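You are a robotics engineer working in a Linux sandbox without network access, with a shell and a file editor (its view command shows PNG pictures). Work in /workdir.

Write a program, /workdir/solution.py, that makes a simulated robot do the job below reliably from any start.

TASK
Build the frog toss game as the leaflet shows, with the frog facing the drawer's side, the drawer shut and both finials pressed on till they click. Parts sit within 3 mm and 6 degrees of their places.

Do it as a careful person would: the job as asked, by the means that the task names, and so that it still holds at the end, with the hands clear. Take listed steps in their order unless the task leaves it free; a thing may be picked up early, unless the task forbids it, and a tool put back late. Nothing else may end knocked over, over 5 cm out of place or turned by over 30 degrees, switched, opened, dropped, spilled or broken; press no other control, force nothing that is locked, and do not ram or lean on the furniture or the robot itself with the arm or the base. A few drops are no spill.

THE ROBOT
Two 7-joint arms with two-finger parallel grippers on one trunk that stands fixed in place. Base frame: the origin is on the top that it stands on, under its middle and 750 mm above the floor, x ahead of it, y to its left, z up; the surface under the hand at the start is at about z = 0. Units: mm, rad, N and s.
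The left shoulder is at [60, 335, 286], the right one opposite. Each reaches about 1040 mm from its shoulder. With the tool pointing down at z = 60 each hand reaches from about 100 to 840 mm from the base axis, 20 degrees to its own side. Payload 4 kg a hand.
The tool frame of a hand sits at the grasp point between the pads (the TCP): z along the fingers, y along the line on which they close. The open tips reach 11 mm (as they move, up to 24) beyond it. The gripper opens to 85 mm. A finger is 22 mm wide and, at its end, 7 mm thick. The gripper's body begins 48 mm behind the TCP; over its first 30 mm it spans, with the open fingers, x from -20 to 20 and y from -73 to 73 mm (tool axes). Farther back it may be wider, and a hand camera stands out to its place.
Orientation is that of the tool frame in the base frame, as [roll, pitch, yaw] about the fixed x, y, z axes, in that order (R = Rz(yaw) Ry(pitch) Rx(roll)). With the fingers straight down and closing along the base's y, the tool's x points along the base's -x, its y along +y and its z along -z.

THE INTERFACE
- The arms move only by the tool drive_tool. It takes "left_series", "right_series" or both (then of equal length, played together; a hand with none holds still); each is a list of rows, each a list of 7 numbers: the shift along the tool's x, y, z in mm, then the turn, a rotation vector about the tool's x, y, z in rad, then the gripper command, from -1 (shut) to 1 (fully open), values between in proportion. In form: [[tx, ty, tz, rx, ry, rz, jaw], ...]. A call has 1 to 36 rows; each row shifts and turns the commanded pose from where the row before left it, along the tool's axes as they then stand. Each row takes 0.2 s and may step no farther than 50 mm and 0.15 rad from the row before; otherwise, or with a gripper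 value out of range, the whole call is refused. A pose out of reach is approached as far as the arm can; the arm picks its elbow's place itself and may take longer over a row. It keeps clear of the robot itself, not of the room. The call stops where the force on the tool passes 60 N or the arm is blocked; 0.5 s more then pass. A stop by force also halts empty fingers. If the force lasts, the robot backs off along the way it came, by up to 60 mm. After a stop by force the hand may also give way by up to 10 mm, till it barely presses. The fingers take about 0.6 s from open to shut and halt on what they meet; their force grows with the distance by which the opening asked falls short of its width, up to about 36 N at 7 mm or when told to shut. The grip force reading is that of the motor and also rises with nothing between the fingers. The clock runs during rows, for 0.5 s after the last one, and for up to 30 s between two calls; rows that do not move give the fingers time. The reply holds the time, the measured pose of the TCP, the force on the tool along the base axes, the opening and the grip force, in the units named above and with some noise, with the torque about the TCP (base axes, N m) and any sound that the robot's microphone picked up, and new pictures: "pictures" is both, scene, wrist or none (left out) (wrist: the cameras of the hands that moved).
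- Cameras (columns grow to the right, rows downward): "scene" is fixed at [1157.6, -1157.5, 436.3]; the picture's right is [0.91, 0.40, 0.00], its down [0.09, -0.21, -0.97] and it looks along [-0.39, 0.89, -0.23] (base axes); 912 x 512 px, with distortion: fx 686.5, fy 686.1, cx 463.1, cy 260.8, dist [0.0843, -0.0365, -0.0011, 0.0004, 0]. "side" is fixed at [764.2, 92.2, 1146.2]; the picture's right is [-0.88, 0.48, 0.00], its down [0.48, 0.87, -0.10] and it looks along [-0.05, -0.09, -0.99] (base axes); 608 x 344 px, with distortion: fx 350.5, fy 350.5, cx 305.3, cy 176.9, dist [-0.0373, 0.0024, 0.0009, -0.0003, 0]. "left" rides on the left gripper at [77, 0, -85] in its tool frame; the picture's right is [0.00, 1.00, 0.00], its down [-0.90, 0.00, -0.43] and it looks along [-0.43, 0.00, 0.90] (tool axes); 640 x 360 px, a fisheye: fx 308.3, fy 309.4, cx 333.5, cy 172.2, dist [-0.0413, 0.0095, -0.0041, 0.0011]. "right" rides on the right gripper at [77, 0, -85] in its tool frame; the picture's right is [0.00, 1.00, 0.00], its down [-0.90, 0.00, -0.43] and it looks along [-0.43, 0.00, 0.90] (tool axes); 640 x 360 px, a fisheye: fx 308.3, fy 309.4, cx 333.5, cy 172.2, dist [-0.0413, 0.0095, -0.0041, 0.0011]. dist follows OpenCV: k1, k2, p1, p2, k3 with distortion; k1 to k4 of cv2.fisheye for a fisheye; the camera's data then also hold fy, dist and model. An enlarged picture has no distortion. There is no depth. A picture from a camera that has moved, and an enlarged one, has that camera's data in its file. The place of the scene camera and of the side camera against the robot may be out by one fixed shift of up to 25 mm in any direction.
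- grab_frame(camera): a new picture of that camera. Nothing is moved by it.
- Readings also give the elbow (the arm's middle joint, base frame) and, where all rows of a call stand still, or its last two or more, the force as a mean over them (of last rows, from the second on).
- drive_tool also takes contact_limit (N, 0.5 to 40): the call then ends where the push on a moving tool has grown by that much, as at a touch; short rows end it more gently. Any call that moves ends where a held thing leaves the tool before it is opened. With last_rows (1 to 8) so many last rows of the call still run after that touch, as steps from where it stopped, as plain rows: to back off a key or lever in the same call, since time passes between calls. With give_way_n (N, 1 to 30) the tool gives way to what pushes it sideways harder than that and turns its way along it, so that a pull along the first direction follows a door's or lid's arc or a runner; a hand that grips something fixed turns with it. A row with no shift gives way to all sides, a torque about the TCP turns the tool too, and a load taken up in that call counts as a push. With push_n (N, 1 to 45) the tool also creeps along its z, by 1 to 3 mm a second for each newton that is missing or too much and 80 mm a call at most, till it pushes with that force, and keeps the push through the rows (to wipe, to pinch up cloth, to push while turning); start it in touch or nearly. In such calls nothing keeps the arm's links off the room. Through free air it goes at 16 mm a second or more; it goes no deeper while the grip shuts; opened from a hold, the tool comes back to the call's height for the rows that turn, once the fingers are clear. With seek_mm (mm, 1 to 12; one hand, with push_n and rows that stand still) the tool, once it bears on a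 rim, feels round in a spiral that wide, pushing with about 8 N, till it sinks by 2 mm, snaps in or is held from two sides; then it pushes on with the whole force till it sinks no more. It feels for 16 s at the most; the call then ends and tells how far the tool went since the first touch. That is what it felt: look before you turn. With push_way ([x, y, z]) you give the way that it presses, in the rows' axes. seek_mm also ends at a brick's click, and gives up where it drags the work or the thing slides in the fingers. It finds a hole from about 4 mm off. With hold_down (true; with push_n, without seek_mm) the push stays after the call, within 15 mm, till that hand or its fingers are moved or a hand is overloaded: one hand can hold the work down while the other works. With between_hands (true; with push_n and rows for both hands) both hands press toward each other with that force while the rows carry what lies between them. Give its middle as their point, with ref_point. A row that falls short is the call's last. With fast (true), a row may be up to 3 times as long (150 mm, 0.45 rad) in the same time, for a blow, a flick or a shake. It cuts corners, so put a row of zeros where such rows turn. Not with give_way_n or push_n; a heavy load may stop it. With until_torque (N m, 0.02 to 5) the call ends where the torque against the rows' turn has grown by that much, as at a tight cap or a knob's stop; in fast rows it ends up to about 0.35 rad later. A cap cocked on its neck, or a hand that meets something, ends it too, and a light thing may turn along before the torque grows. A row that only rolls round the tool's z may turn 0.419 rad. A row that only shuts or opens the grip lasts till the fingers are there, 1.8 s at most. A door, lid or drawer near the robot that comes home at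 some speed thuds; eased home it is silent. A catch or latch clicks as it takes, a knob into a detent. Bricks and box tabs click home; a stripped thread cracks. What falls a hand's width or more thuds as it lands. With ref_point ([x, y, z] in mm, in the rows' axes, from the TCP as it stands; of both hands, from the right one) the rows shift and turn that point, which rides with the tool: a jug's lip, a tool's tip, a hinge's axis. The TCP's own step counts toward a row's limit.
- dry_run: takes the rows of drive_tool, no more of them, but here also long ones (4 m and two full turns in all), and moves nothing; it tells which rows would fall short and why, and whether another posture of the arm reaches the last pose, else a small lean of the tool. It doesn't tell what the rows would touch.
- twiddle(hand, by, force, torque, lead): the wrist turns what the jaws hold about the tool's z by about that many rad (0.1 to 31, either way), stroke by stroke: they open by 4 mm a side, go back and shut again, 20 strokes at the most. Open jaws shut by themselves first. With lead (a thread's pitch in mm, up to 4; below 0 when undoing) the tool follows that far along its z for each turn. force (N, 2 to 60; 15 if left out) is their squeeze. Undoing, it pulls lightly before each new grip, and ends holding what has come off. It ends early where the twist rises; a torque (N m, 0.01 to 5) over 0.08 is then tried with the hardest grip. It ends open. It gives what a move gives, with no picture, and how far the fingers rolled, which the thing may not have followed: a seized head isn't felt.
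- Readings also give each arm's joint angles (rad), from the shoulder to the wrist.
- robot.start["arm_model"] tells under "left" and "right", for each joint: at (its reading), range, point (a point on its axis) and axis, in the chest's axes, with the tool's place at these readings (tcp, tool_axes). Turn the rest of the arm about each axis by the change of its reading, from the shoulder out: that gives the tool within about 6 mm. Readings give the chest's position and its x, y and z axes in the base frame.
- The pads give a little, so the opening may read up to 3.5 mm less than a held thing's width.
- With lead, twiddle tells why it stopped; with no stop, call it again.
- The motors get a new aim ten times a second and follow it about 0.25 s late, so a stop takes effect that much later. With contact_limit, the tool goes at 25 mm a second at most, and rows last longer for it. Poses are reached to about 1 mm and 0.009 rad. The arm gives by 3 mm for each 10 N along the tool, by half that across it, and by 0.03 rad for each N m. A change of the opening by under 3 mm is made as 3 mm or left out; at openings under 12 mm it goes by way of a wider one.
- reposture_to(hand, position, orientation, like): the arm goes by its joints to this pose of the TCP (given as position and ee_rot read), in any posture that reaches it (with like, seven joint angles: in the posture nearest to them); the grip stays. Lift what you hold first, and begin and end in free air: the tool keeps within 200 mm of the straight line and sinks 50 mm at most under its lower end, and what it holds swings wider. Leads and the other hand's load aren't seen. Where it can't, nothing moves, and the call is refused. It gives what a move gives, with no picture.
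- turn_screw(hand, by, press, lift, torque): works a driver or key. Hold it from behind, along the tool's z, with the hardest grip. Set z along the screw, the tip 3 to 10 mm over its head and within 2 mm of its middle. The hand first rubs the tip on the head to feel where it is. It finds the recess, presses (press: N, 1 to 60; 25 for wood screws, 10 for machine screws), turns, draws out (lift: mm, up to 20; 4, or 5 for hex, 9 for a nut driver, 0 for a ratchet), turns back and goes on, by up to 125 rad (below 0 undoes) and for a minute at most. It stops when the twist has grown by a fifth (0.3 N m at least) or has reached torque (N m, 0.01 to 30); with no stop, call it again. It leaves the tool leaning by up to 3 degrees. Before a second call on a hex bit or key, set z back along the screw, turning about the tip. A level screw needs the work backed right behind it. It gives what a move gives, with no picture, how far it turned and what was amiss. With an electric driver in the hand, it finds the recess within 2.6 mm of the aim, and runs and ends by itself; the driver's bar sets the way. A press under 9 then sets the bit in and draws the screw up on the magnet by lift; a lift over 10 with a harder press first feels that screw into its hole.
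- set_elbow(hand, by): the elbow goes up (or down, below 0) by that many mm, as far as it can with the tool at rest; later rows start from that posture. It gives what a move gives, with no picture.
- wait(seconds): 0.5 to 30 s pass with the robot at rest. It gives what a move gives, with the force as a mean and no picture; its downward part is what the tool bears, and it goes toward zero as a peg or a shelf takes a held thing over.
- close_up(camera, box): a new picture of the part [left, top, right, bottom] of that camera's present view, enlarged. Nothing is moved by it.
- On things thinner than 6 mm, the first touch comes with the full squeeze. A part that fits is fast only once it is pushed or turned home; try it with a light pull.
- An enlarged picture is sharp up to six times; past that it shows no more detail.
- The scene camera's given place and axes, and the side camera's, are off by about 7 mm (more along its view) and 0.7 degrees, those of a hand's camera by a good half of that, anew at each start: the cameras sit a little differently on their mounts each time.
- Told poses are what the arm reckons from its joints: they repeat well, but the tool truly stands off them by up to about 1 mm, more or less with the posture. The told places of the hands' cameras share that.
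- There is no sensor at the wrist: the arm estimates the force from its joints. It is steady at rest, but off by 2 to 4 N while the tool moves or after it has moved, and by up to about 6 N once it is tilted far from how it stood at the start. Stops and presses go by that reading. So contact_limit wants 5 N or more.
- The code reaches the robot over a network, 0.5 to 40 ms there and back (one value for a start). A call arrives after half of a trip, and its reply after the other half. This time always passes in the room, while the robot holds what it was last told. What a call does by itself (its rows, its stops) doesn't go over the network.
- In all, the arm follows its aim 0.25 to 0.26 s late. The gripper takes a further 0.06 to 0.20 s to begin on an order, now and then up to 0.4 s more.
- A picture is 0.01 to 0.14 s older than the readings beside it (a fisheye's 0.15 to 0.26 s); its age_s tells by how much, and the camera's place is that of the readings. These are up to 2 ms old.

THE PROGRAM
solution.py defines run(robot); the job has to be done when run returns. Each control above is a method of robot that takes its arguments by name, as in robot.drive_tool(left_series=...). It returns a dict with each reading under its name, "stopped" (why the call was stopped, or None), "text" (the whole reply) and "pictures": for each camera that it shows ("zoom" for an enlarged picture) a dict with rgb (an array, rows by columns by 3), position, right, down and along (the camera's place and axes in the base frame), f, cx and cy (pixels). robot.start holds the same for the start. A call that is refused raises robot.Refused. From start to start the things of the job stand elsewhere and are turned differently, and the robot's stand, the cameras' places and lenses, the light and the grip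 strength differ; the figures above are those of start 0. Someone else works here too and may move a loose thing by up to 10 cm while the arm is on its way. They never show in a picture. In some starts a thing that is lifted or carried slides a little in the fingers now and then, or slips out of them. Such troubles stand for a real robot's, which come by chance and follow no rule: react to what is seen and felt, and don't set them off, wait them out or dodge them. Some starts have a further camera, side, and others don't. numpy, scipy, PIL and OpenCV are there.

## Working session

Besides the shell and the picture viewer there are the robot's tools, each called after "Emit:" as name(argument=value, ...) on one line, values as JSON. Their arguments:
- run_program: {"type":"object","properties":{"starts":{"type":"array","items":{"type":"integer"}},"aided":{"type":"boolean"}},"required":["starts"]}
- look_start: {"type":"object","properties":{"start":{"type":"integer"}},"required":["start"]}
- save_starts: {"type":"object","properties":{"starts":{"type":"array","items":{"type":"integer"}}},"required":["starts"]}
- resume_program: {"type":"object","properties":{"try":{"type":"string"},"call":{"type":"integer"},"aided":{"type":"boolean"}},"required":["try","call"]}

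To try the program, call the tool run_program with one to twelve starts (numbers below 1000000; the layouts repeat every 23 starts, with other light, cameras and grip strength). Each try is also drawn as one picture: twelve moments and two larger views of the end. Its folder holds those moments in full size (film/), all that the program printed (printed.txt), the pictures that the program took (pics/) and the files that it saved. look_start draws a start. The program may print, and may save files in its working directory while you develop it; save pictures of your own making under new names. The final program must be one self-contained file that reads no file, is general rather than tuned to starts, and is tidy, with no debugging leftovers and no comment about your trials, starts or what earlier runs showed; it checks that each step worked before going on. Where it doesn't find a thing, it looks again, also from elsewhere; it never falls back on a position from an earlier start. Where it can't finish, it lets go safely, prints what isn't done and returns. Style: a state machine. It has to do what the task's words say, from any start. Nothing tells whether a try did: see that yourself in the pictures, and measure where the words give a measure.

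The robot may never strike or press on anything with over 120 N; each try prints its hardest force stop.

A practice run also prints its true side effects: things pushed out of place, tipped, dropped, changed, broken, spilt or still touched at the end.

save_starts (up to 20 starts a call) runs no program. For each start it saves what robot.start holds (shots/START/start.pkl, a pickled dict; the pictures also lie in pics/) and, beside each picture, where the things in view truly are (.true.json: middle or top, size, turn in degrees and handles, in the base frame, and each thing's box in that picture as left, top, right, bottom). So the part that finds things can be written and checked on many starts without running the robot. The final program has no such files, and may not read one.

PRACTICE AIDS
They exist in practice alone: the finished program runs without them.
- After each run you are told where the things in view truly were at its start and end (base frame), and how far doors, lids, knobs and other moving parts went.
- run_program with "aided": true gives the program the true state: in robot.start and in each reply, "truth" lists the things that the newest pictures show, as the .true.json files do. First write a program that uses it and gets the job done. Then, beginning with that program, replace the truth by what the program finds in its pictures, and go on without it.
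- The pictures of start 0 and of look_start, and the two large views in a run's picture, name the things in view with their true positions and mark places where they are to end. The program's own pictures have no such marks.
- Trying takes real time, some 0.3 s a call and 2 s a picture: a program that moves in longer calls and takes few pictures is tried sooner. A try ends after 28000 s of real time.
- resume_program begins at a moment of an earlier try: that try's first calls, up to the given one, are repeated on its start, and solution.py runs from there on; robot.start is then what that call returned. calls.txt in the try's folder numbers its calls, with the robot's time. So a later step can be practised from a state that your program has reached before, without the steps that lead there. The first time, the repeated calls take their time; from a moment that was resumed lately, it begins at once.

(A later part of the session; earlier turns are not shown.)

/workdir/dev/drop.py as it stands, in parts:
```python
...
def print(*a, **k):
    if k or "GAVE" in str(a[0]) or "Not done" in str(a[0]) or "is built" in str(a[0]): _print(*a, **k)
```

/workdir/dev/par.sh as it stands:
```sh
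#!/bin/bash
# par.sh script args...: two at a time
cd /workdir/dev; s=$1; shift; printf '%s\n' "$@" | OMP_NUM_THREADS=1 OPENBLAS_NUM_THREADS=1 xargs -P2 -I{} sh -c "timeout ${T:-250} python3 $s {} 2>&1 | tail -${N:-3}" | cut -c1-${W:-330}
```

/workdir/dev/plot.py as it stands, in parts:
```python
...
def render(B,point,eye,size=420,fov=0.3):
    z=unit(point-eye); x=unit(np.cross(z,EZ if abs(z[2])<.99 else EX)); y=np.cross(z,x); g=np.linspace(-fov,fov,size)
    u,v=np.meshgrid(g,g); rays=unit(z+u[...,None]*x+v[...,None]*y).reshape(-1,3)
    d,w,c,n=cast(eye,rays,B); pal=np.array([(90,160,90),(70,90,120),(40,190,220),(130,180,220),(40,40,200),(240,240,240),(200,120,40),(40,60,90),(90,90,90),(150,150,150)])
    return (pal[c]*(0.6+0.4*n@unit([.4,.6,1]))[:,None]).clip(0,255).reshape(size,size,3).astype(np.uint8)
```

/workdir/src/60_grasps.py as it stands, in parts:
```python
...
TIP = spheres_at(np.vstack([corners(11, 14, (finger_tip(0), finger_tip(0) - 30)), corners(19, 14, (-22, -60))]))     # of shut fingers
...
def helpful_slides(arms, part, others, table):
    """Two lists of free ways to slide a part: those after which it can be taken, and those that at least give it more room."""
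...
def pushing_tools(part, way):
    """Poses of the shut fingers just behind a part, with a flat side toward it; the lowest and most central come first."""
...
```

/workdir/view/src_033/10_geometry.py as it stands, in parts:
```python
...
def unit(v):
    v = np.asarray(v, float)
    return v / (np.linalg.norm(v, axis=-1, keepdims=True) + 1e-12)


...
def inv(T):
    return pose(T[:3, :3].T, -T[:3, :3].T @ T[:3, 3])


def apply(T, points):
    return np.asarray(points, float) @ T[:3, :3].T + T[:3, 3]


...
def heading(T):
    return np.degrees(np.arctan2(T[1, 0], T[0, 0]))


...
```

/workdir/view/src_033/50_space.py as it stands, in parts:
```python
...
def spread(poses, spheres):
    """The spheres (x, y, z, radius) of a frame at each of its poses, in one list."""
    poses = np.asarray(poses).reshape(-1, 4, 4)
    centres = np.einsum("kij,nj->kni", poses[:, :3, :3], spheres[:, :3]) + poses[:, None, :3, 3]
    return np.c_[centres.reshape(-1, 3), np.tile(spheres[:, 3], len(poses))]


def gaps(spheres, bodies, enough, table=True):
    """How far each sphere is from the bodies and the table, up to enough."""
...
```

```bash
cd /workdir/dev; sed '/^go_on/,$d' t40.py > t45.py; cat >> t45.py <<'E'
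from plot import *
oth=[x for x in s.obstacles if x is not q]
en,ro=helpful_slides(s.arms,q,oth,s.table)
out=[]
for v in en:
    tools=pushing_tools(q,unit(v)); ok=gaps(spread(tools,TIP),s.obstacles,2).reshape(-1,len(TIP)).min(1)>1
    out.append(f'{v[:2].round()}:{ok.sum()}')
print(seed,apply(inv(s.cabinet.T),q.middle).round(),round(heading(s.cabinet.T)),' '.join(out))
cv2.imwrite(f'/tmp/t45_{seed}.png',render(s.obstacles+[s.table],q.middle,q.middle+np.array((60,0.01,620.)),330,0.38))
E
N=1 ./par.sh t45.py 030_start101:t:1 030_start105:t:5 030_start107:t:7 030_start106:s:6; python3 -c "
import cv2,numpy as np; cv2.imwrite('/workdir/view/b.png',np.hstack([cv2.imread(f'/tmp/t45_{k}.png') for k in (1,5,7,6)]))"
```

```text
1 [-157.  -50.   11.] 10 [  28. -106.]:0 [  28. -158.]:20
5 [155.   2.  11.] -10 [49. -9.]:0 [50.  2.]:0 [50. -7.]:0 [50.  2.]:0 [50.  0.]:0 [ 48. -13.]:0 [ 37. -65.]:0 [ 53. -53.]:0
7 [156.  39.  11.] 140 
6 [149.  36.  12.] -10 [49. -9.]:0 [50. -2.]:0 [50.  1.]:0 [ 13. -48.]:0 [50.  0.]:0 [ 25. -43.]:0 [ 48. -13.]:0 [ 71. -26.]:0 [72. 19.]:0 [65. 37.]:0 [ 53. -53.]:0 [ 65. -38.]:0 [   2. -110.]:64 [  -0. -110.]:80 [78. 78.]:0 [  -7. -160.]:112 [ 80. 139.]:0
```

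View /workdir/view/b.png

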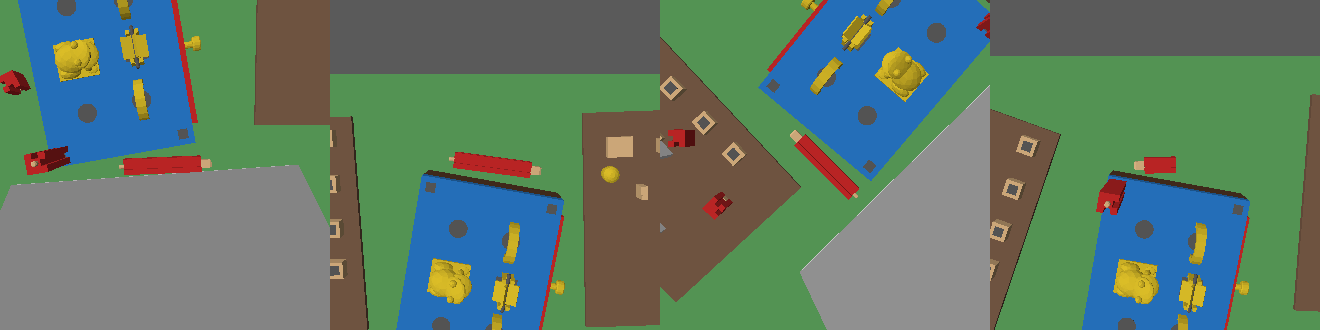

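```bash
cd /workdir && md5sum solution.py view/solution_033.py && ls && ls src dev && wc -l solution.py && diff -rq src view/src_033
```

```text
ee6eae4a3593f73b4b583e76547909ce  solution.py
ee6eae4a3593f73b4b583e76547909ce  view/solution_033.py
__pycache__
alltruth.txt
dev
pics
runs
shots
solution.py
src
start0
view
dev:
all.sh
build.sh
c1.py
c2.py
c3.py
d1.py
d2.py
d3.py
drop.py
ds.sh
dv.py
e1.py
ed.py
el2.py
el3.py
el4.py
el5.py
elb.py
f2.py
f3.py
f4.py
f4b.py
f5.py
f6.py
f_cab.py
fake.py
final.sh
fresh.py
g1.py
g2.py
gr.py
hook.py
io_.py
k1.py
k2.py
l1.py
l2.py
lg.sh
lib0.py
m1.py
mkL.py
mos.py
ov.py
p1.py
p2.py
p3.py
p4.py
par.sh
plot.py
pm.py
r1.py
rect.py
resume.sh
rs.py
rv.py
s1.py
s2.py
sheet.py
slides.py
sn.py
specs1.txt
stop_at.py
t1.py
t10.py
t11.py
t12.py
t13.py
t14.py
t15.py
t16.py
t2.py
t30.py
t31.py
t32.py
t33.py
t34.py
t35.py
t36.py
t37.py
t38.py
t39.py
t40.py
t41.py
t42.py
t43.py
t44.py
t45.py
unused.py
why.py
wv.py

src:
00_head.py
10_geometry.py
20_shapes.py
30_vision.py
35_finding.py
40_robot.py
50_space.py
60_grasps.py
70_scene.py
80_builder.py
2876 solution.py
Files src/60_grasps.py and view/src_033/60_grasps.py differ
Files src/80_builder.py and view/src_033/80_builder.py differ
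```

```bash
cd /workdir && diff -u view/src_033/60_grasps.py src/60_grasps.py; diff -u view/src_033/80_builder.py src/80_builder.py
```

```text
--- view/src_033/60_grasps.py	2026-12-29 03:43:39.270406970 +0000
+++ src/60_grasps.py	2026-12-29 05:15:08.357034855 +0000
@@ -5,6 +5,8 @@
 # --------------------------------------------------------------------------------------
 
 MOST_LEAN = 72.0      # degrees between the fingers and straight down; a board's faces may be taken from the side as well
+RUN_UP = 7.0          # fingers that are to push a part come down this far behind it
+TIP = spheres_at(np.vstack([corners(11, 14, (finger_tip(0), finger_tip(0) - 30)), corners(19, 14, (-22, -60))]))     # of shut fingers
 
 
 def board_top(name, x):
@@ -23,8 +25,12 @@
                 ((0, 0, -5), EY, 16, (3, 6), 4)] + [((15 * s, 0, 1.5), EY, 52, (4, 10), 3) for s in SIDES]
     if name == "wheel":
         across = [turn(EX, a)[:3, 1] for a in range(0, 180, 10)]
-        return ([((0, 0, 0), axis, round(np.ptp(SHAPES[name].vertices @ axis)), (14, 10), 0) for axis in across]
-                + [(turn(EX, a)[:3, 2] * 10, turn(EX, a)[:3, 1], 3, (5,), 6) for a in (0, 90, 180, 270)])
+        found = [((0, 0, 0), axis, round(np.ptp(SHAPES[name].vertices @ axis)), (14, 10), 0) for axis in across]
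+        # A wheel that has fallen stands on two paddles; if it lies askew, it is taken by a paddle or by an end of its axle
+        found += [((0, 0, 0), unit((0, s, 1)), 24, (9.5, 7), 1.5) for s in SIDES]
+        for paddle in across[::9] + [-axis for axis in across[::9]]:
+            found += [(10 * paddle, np.cross(paddle, EX), 3, (5, 2), 8), (10 * paddle, EX, 27, (5, 1), 7)]
+        return found + [((21 * s, 0, 0), axis, 5, (5,), 9) for s in SIDES for axis in across[::3]]
     if name == "bridge":
         found = [((0, y, 7), EX, 51, (6, 3.5), 1.5 + abs(y) / 5) for y in (0, -3, 3)]
         found += [((22 * s, 0, 4), EX, 7, (4, 1), 4) for s in SIDES]
@@ -38,9 +44,8 @@
     if "post" in name:
         heights = ((92, 0), (76, 1), (55, 2), (103, 3), (34, 4), (12, 5)) if name == "tall post" else ((33, 0), (23, 0.5), (9, 2))
         found = [((0, 0, z), axis, 22, (16, 10, 5.5, 1, -3), cost) for axis in (EX, EY) for z, cost in heights]
-        if name == "short post":
-            found += [((0, 0, 15), EZ, 60, (6, 2), 4)] + [((0, 0, -8), axis, 12, (5, 1), 5) for axis in (EX, EY)]
-        return found
+        found += [((0, 0, -8), axis, 12, (5, 1), 5 if name == "short post" else 9) for axis in (EX, EY)]
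+        return found + [((0, 0, 15), EZ, 60, (6, 2), 4)] * (name == "short post")
     half, top = SHAPES[name].high[0], functools.partial(board_top, name)
     bites, along = (9.5, 6) if name == "front rail" else (24, 12, 7), [x for x in (0, -30, 30, -50, 50, -80, 80) if abs(x) < half - 25]
     found = [((x, 0, top(x) - 8), EY, BOARD, bites, abs(x) / 40) for x in along]
@@ -180,7 +185,7 @@
 
     best, least, tried = None, np.inf, 0
     for cost, arm, part, k, target in options:
-        if cost >= least or tried > 400:
+        if cost >= least or tried > 1000:
             break
         opening, taking = room_to_take(arm, part, k)
         if cost + taking < least:
@@ -196,6 +201,7 @@
 # For each kind, the directions in its own frame that point up when it rests on the table, and a cost
 RESTS = {"frog": [((0, 0.41, 0.91), 0), ((0, -0.41, 0.91), 0), ((0.57, 0, 0.82), 1), ((-0.57, 0, 0.82), 1),
                   ((0, 0.96, 0.26), 6), ((0.98, 0.04, -0.19), 8), ((-0.98, 0.04, -0.19), 8)],
+         "wheel": [((0, s * 0.71, t * 0.71), 8) for s in SIDES for t in SIDES],
          "bridge": [(EZ, 0), (EY, 9), (-EY, 9)],
          "finial": [(EZ, 0)] + [(turn(EZ, a)[:3, :3] @ (0.99, 0, 0.11), 6) for a in range(0, 360, 30)],
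          "short post": [(EZ, 0)] + [(s * axis, 6) for axis in (EX, EY) for s in SIDES],
@@ -348,39 +354,71 @@
 
 
 def helpful_slides(arms, part, others, table):
-    """Free ways to slide a part: first those after which it can be taken, then those that at least give it more room."""
+    """Two lists of free ways to slide a part: those after which it can be taken, and those that at least give it more room."""
     outline = apply(part.T, scattered(part.shape.marks, 80)) + 3 * EZ
-    leeway, free = min(gaps(spheres_at(outline), others, 2, table=False).min(), 1) - 1, []
-    for length, degrees in itertools.product((30, 50, 75, 110, 160), range(0, 360, 15)):
-        slide = length * turn(EZ, degrees)[:3, 0]
-        swept = spheres_at(np.linspace(outline, outline + slide, length // 4).reshape(-1, 3))
-        if within(table, part.middle + slide, 70) and gaps(swept, others, 2, table=False).min() > leeway:
-            free.append(slide)
-            if all(can_take(arms, part, moved(part.T, share * slide), others) for share in (0.7, 1)):
-                yield slide
+    leeway = min(gaps(spheres_at(outline), others, 2, table=False).min(), 1) - 1.5
+    lanes = [body.T[:3, k] for body in others if body.name in (*HOLDERS, "cabinet") for k in (0, 1)] + list(part.T[:3, :3].T)
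+    ways = [s * unit(lane * [1, 1, 0]) for lane in lanes if abs(lane[2]) < 0.5 for s in SIDES]
+    ways += [turn(EZ, degrees)[:3, 0] for degrees in range(0, 360, 15)]
+
+    def is_free(slide):
+        swept = spheres_at(np.linspace(outline, outline + slide, 40).reshape(-1, 3))
+        return within(table, part.middle + slide, 70) and gaps(swept, others, 2, table=False).min() > leeway
 
     def room_after(slide):
         return gaps(spheres_at(outline + slide + 50 * EZ), others, 50, table=False).min()
 
-    yield from sorted((slide for slide in free if room_after(slide) > room_after(0) + 12), key=room_after, reverse=True)
+    def is_enough(slide):
+        return all(can_take(arms, part, moved(part.T, share * slide), others) for share in (0.7, 1))
+
+    free = [list(itertools.takewhile(is_free, np.outer((30, 50, 75, 110, 160), way))) for way in ways]
+    enough = [slide for slides in free for slide in itertools.islice(filter(is_enough, slides), 1)]
+    roomier = [slide for slides in free for slide in slides if room_after(slide) > room_after(0) + 12]
+    return sorted(enough, key=np.linalg.norm), sorted(roomier, key=room_after, reverse=True)[:12]
+
+
+def tips_at(point, T, leans):
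+    """The pose of shut fingers that stand over a point, turned by T; the more they lean, the more their corners stick out."""
+    return moved(T @ DOWN, point) @ shift(z=-finger_tip(0) - np.abs(leans).sum() / 5)
+
+
+def pushing_tools(part, way):
+    """Poses of the shut fingers just behind a part, with a flat side toward it; the lowest and most central come first."""
+    marks, across = apply(part.T, part.shape.marks), np.cross(way, EZ)
+    along, in_line = (marks - part.middle) @ way, np.abs((marks - part.middle) @ across) < 10
+    rear = marks[in_line & (along < along[in_line].min() + 3)]
+    behind = (part.middle + (along[in_line].min() - RUN_UP - 11) * way) * [1, 1, 0]
+    heights = sorted({max(rear[:, 2].mean() - below, marks[:, 2].min() + 2.5) for below in (6, 1)})
+    return [tips_at(behind + z * EZ + mm * across, aligning(EX, way) @ turn(EX, aside) @ turn(EY, lean) @ turn(EZ, degrees), (aside, lean))
+            for mm in (0, -6, 6) for z in heights
+            for degrees in range(0, 360, 90) for aside in (0, -14, 14, -28, 28) for lean in (0, -14, 14)]
 
 
-def drag_plan(arms, part, bodies, table):
-    """How a fingertip on the part's top slides it to a better place: an arm and its poses. Or None."""
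+def dragging_tools(part):
+    """Poses of the shut fingers just over a part's top."""
     eye, reach = part.middle + 3000 * EZ, part.shape.radius * (EX + EY)
     rays = unit(lattice(part.middle - reach, part.middle + reach + EZ, 3.0).reshape(-1, 3) - eye)
     hits = eye + rays * cast(eye, rays, [part])[0][:, None]
     hits = hits[hits[:, 2] > -20]
     top = hits[hits[:, 2] > hits[:, 2].max() - (15 if part.name in BOARDS else 4)]
-    tips = scattered(top[np.argsort(np.linalg.norm(top - hits.mean(0), axis=1))[:150]], 3, 18)
-    tools = [shift(*tip + 6 * EZ) @ turn(EZ, degrees) @ turn(EY, lean) @ DOWN @ shift(z=-finger_tip(0) - abs(lean) / 5)
-             for tip in tips for degrees in range(0, 360, 30) for lean in (0, -14, 14, -28, 28)]
-    for slide in itertools.islice(helpful_slides(arms, part, [body for body in bodies if body is not part], table), 12):
+    spots = scattered(top[np.argsort(np.linalg.norm(top - hits.mean(0), axis=1))[:150]], 3, 18)
+    return [tips_at(spot + 6 * EZ, turn(EZ, degrees) @ turn(EY, lean), lean)
+            for spot in spots for degrees in range(0, 360, 30) for lean in (0, -14, 14, -28, 28)]
+
+
+def slide_plan(arms, part, bodies, table):
+    """How the shut fingers slide a part to a better place. They push it, or if they can't get behind it, drag it by its top.
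+    Gives an arm with its poses, the slide, and whether it is dragged; or None."""
+    choices = helpful_slides(arms, part, [body for body in bodies if body is not part], table)
+    for dragged, slide in [(dragged, slide) for slides in choices for dragged in (False, True) for slide in slides]:
+        tools = dragging_tools(part) if dragged else pushing_tools(part, unit(slide))
+        tools = list(itertools.compress(tools, gaps(spread(tools, TIP), bodies, 2).reshape(-1, len(TIP)).min(1) > 1))
+        stroke = slide if dragged else slide + RUN_UP * unit(slide)
         for first in range(0, len(tools), 60):
-            touch = easiest_touch(arms, part, [[moved(tool, share * slide) for share in np.linspace(0, 1, 9)]
+            touch = easiest_touch(arms, part, [[moved(tool, share * stroke) for share in np.linspace(0, 1, 9)]
                                                for tool in tools[first:first + 60]], bodies)
             if touch:
-                return touch
+                return touch, slide, dragged
     return None
 
 
--- view/src_033/80_builder.py	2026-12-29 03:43:39.270384840 +0000
+++ src/80_builder.py	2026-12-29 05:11:44.647021827 +0000
@@ -4,7 +4,7 @@
 # The state machine. Each state does one thing, checks it, and gives the next state.
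 # --------------------------------------------------------------------------------------
 
-MOST_SETBACKS = 10      # for one step of the leaflet
+MOST_SETBACKS = 15      # for one step of the leaflet
 HOVER = 22.0            # a part is carried to this far in front of its place
 FINIAL_PUSH = 18.0      # N; under a harder push the finial would slide in the fingers
 SEEN = 0.5              # a thing is where it is expected if this share of its edges is found
@@ -178,16 +178,20 @@
     def free_part(self):
         """Gives the fingers room at a part: it is slid away from what is beside it, or a loose neighbour is put elsewhere."""
         scene, part = self.scene, self.candidates()[0]
-        touch = drag_plan(scene.arms, part, scene.obstacles, scene.table)
-        if touch:
+        sliding = slide_plan(scene.arms, part, scene.obstacles, scene.table)
+        if sliding:
+            touch, slide, dragged = sliding
             arm, (first, *_, last) = self.shut_fingers_at(touch)
-            arm.creep(moved(first, -12 * EZ), 2.0, 5)
-            arm.straight(moved(arm.aim, -2 * EZ))
-            arm.creep(moved(arm.aim, (last - first)[:3, 3]), 4.0, 15)
-            log("dragged", (last - first)[:3, 3], (arm.T - last)[:3, 3], arm.force)  # dev
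+            if dragged:
+                arm.creep(moved(first, -12 * EZ), 2.0, 5)
+                arm.straight(moved(arm.aim, -3.5 * EZ))
+            arm.creep(moved(arm.aim, (last - first)[:3, 3]), 4.0, 15 if dragged else 10)
+            log("dragged" if dragged else "pushed", slide, (arm.T - last)[:3, 3], arm.force)  # dev
+            if not dragged:
+                arm.straight(moved(arm.aim, -RUN_UP * unit(slide)))
             arm.straight(moved(arm.aim, STANDOFF * EZ), rest=2)
             arm.resettle()
-            before, part.T = part.T, moved(part.T, (last - first)[:3, 3])
+            before, part.T = part.T, moved(part.T, slide)
             if not scene.look_again(part, [before]):
                 scene.search(part.middle)
             return self.choose
```

```bash
cd /workdir && cat dev/all.sh dev/fresh.py dev/build.sh dev/final.sh dev/hook.py dev/resume.sh dev/lg.sh; nproc
```

```text
#!/bin/bash
cd /workdir/dev; printf '%s\n' "$@" | OMP_NUM_THREADS=1 OPENBLAS_NUM_THREADS=1 xargs -P2 -I{} sh -c 'timeout ${T:-150} python3 why.py {} 2>&1 | tail -4 || true; ' | cut -c1-${W:-420}


# ---- development only: begin in the middle of a build ----
def run(robot):
    robot = Spy(robot)
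    robot.start = dict(robot.wait(seconds=0.5))
    robot.start["pictures"] = {n: robot.grab_frame(camera=n)["pictures"][n] for n in ("left", "right")}
    b = Builder(robot)
    locate = b.scene.locate_cabinet
    def first(views):
        locate(views); del b.scene.locate_cabinet
        for step in b.steps[:DONE]:
            part = Body(SHAPES[step.name], b.seat(step), step.name)
            b.scene.loose.append(part); b.scene.build_in(part, part.T); step.part, step.done = part, True
        b.scene.drawer = b.steps[0].part
        b.scene.measure(views, (3, 2))
    b.scene.locate_cabinet = first
    choose = b.choose
    def until():
        return b.finish if b.steps[UNTIL].done else choose()
    until.__name__ = "choose"
    b.choose = until
    b.run()
checkpoint = lambda *a: None
#!/bin/bash
# build.sh [extra dev files]: src + hooks -> solution.py
cd /workdir; cat src/*.py "$@" > solution.py; python3 -m py_compile solution.py
#!/bin/bash
cd /workdir; cat src/*.py | sed '/# dev$/d' > solution.py; python3 -m py_compile solution.py


# ---- development only ----
import time as _time, pickle as _pickle
np.set_printoptions(precision=2, suppress=True, linewidth=170)
_log = open("log.txt", "w")
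_clock = [0.0, 0]
def log(*a):
    print(f"[{_clock[0]:6.1f} #{_clock[1]}]", *a, file=_log, flush=True)
class Spy:
    def __init__(self, robot):
        self._r = robot; self.start = robot.start; self.Refused = robot.Refused; self.truth = {}; self.n = 0
    def __getattr__(self, name):
        f = getattr(self._r, name)
        def call(**k):
            r = f(**k); _clock[1] += 1
            _clock[0] = r.get("clock", _clock[0])
            if r.get("stopped"): log("STOP", name, r["stopped"])
            extra = [l for l in r["text"].split("\n") if not l.startswith(("left_", "right_", "chest", "clock")) and "joints allow" not in l and l.strip()]
            if extra and name not in ("close_up", "grab_frame", "dry_run") and not r.get("stopped"): log("TEXT", name, " | ".join(extra)[:300])
            elif extra and r.get("stopped") and len(extra) > 1: log("TEXT", name, " | ".join(extra[1:])[:300])
            return r
        return call
def show(T): return f'{T[:3,3]} head {heading(T):.1f} tilt {angle(T[:3,2],EZ):.1f}'
def off(j): o=j.offset; return np.r_[o[:3],np.degrees(o[3:])]
import os as _os
_os.makedirs('snaps',exist_ok=True); _os.makedirs('states',exist_ok=True)
def snap(tag,views,bodies,others):
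    ims=[]
    for view in views:
        im=view.rgb[...,::-1].copy()
        for k,b in enumerate(bodies):
            e=Edges(view,b,[b.T],list(bodies)+list(others),1.0,most=300)
            if e.count:
                for p in view.project(apply(b.T,e.marks)): cv2.circle(im,(int(round(p[0]*4)),int(round(p[1]*4))),5,(255,0,255) if k==0 else (0,255,255),-1,cv2.LINE_AA,2)
        ims.append(cv2.resize(im,(int(im.shape[1]*520/im.shape[0]),520),interpolation=cv2.INTER_AREA))
    if ims: cv2.imwrite(f'snaps/{_clock[1]:04d}_{tag}.jpg',np.hstack(ims))
class _P(_pickle.Pickler):
    def persistent_id(self,o):
        if isinstance(o,Spy): return ('robot',)
        if isinstance(o,Shape):
            for n,s in SHAPES.items():
                if s is o: return ('shape',n)
        if isinstance(o,type) and o.__name__ in ('Builder','Scene','Arm','Body','Shape','Solid','Step','Plan','Joint','Lens','Lump','View'): return ('class',o.__name__)
def checkpoint(b,state):
    if state.__name__ in ('choose','carry','put_down','push_finial','recover','line_up','finish','inspect','grasp'):
        with open(f'states/{_clock[1]:04d}_{state.__name__}.pkl','wb') as f: _P(f).dump((b,state.__name__,list(_clock)))
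def restore(robot,path):
    class U(_pickle.Unpickler):
        def persistent_load(self,p): return robot if p[0]=='robot' else SHAPES[p[1]] if p[0]=='shape' else globals()[p[1]]
    b,name,c=U(open(path,'rb')).load(); _clock[:]=c
    return b,name
Step.doubted = False
#!/bin/bash
# resume.sh RUNPREFIX NNNN [extra]: build a solution.py that goes on from a saved state
cd /workdir; f=$(ls /workdir/runs/$1*/states/$2*.pkl | head -1); echo $f; shift; shift
cat > /tmp/resume_tail.py <<E2


def run(robot):
    robot = Spy(robot)
    b, name = restore(robot, "$f")
    b.survey, first = getattr(b, name), b.survey
    def once():
        s = b.survey; del b.survey
        return getattr(b, name)
    b.survey = once
    b.run()
E2
dev/build.sh dev/hook.py /tmp/resume_tail.py "$@"
#!/bin/bash
# lg.sh RUNPREFIX FROMCALL TOCALL [extra exclude regex]
f=$(ls -d /workdir/runs/$1*|head -1)/log.txt
awk -v a=$2 -v b=$3 '{match($0,/#[0-9]+/); n=substr($0,RSTART+1,RLENGTH-1)+0; if(n>=a&&n<=b) print}' $f | grep -Ev "resettle|\] zoom|STATE (choose|grasp|lift|check_grip|insert|release|line_up|carry|approach|plan_step)${4:+|$4}" | sed -E 's/ +/ /g; s/\[ /[/g; s/ \]/]/g; s/np.int64//g; s/array//g' | cut -c1-${W:-220}
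2
```

```bash
cd /workdir && ls runs | tail -16; ls runs/033_start303 runs/033_start304 | head -40; sed -n 185,215p runs/033_start303/calls.txt | cut -c1-170; echo; sed -n 315,345p runs/033_start304/calls.txt | cut -c1-170; cat runs/033_start304/printed.txt | cut -c1-200 | head -30
```

```text
031_start205
031_start206
031_start207
032_start206
033_start296
033_start297
033_start298
033_start299
033_start300
033_start301
033_start302
033_start303
033_start304
033_start305
033_start306
033_start307
runs/033_start303:
calls.txt
film
film.png
pics
printed.txt
solution.py

runs/033_start304:
calls.txt
film
film.png
pics
printed.txt
solution.py
185 262.1 s drive_tool
186 264.9 s drive_tool
187 264.9 s dry_run
188 268.1 s drive_tool
189 268.1 s dry_run
190 269.4 s drive_tool
191 272.1 s drive_tool
192 273.2 s drive_tool
193 273.3 s dry_run
194 274.8 s drive_tool
195 274.8 s close_up
196 274.9 s dry_run
197 277.0 s drive_tool
198 277.1 s close_up
199 277.1 s dry_run
200 280.0 s drive_tool
201 280.1 s close_up
202 280.6 s dry_run
203 282.7 s drive_tool
204 282.8 s grab_frame
205 282.8 s dry_run
206 285.5 s drive_tool
207 285.6 s grab_frame
208 285.6 s dry_run
209 288.0 s drive_tool
210 288.0 s grab_frame
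211 288.1 s dry_run
212 290.4 s drive_tool
213 290.4 s grab_frame
214 290.5 s dry_run
215 292.8 s drive_tool

315 449.3 s drive_tool
316 452.1 s drive_tool
317 452.2 s dry_run
318 456.4 s drive_tool
319 459.1 s drive_tool
320 460.2 s drive_tool
321 460.3 s dry_run
322 461.8 s drive_tool
323 461.8 s grab_frame
324 461.8 s dry_run
325 464.3 s drive_tool
326 464.3 s grab_frame
327 464.4 s dry_run
328 467.7 s drive_tool
329 467.7 s grab_frame
330 467.7 s dry_run
331 470.1 s drive_tool
332 470.1 s grab_frame
333 470.1 s dry_run
334 472.2 s drive_tool
335 472.2 s grab_frame
336 472.9 s dry_run
337 474.6 s drive_tool
338 474.6 s close_up
339 474.7 s dry_run
340 477.4 s drive_tool
341 477.4 s close_up
342 477.4 s dry_run
343 481.2 s drive_tool
344 481.2 s close_up
345 482.4 s dry_run
drawer: the drawer didn't come up: stopped in row 7 (right hand): the held thing left the tool; the commanded pose is now the measured one
drawer: the drawer slipped out of the fingers
tall post: the left arm was stopped on its way: stopped in row 18 (left hand): the held thing left the tool; the commanded pose is now the measured one
tall post: the tall post slipped out of the fingers
tall post: no grasp was found
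tall post: no grasp was found
tall post: no grasp was found
tall post: no grasp was found
tall post: no grasp was found
tall post: no grasp was found
tall post: no grasp was found
The game is built.
```

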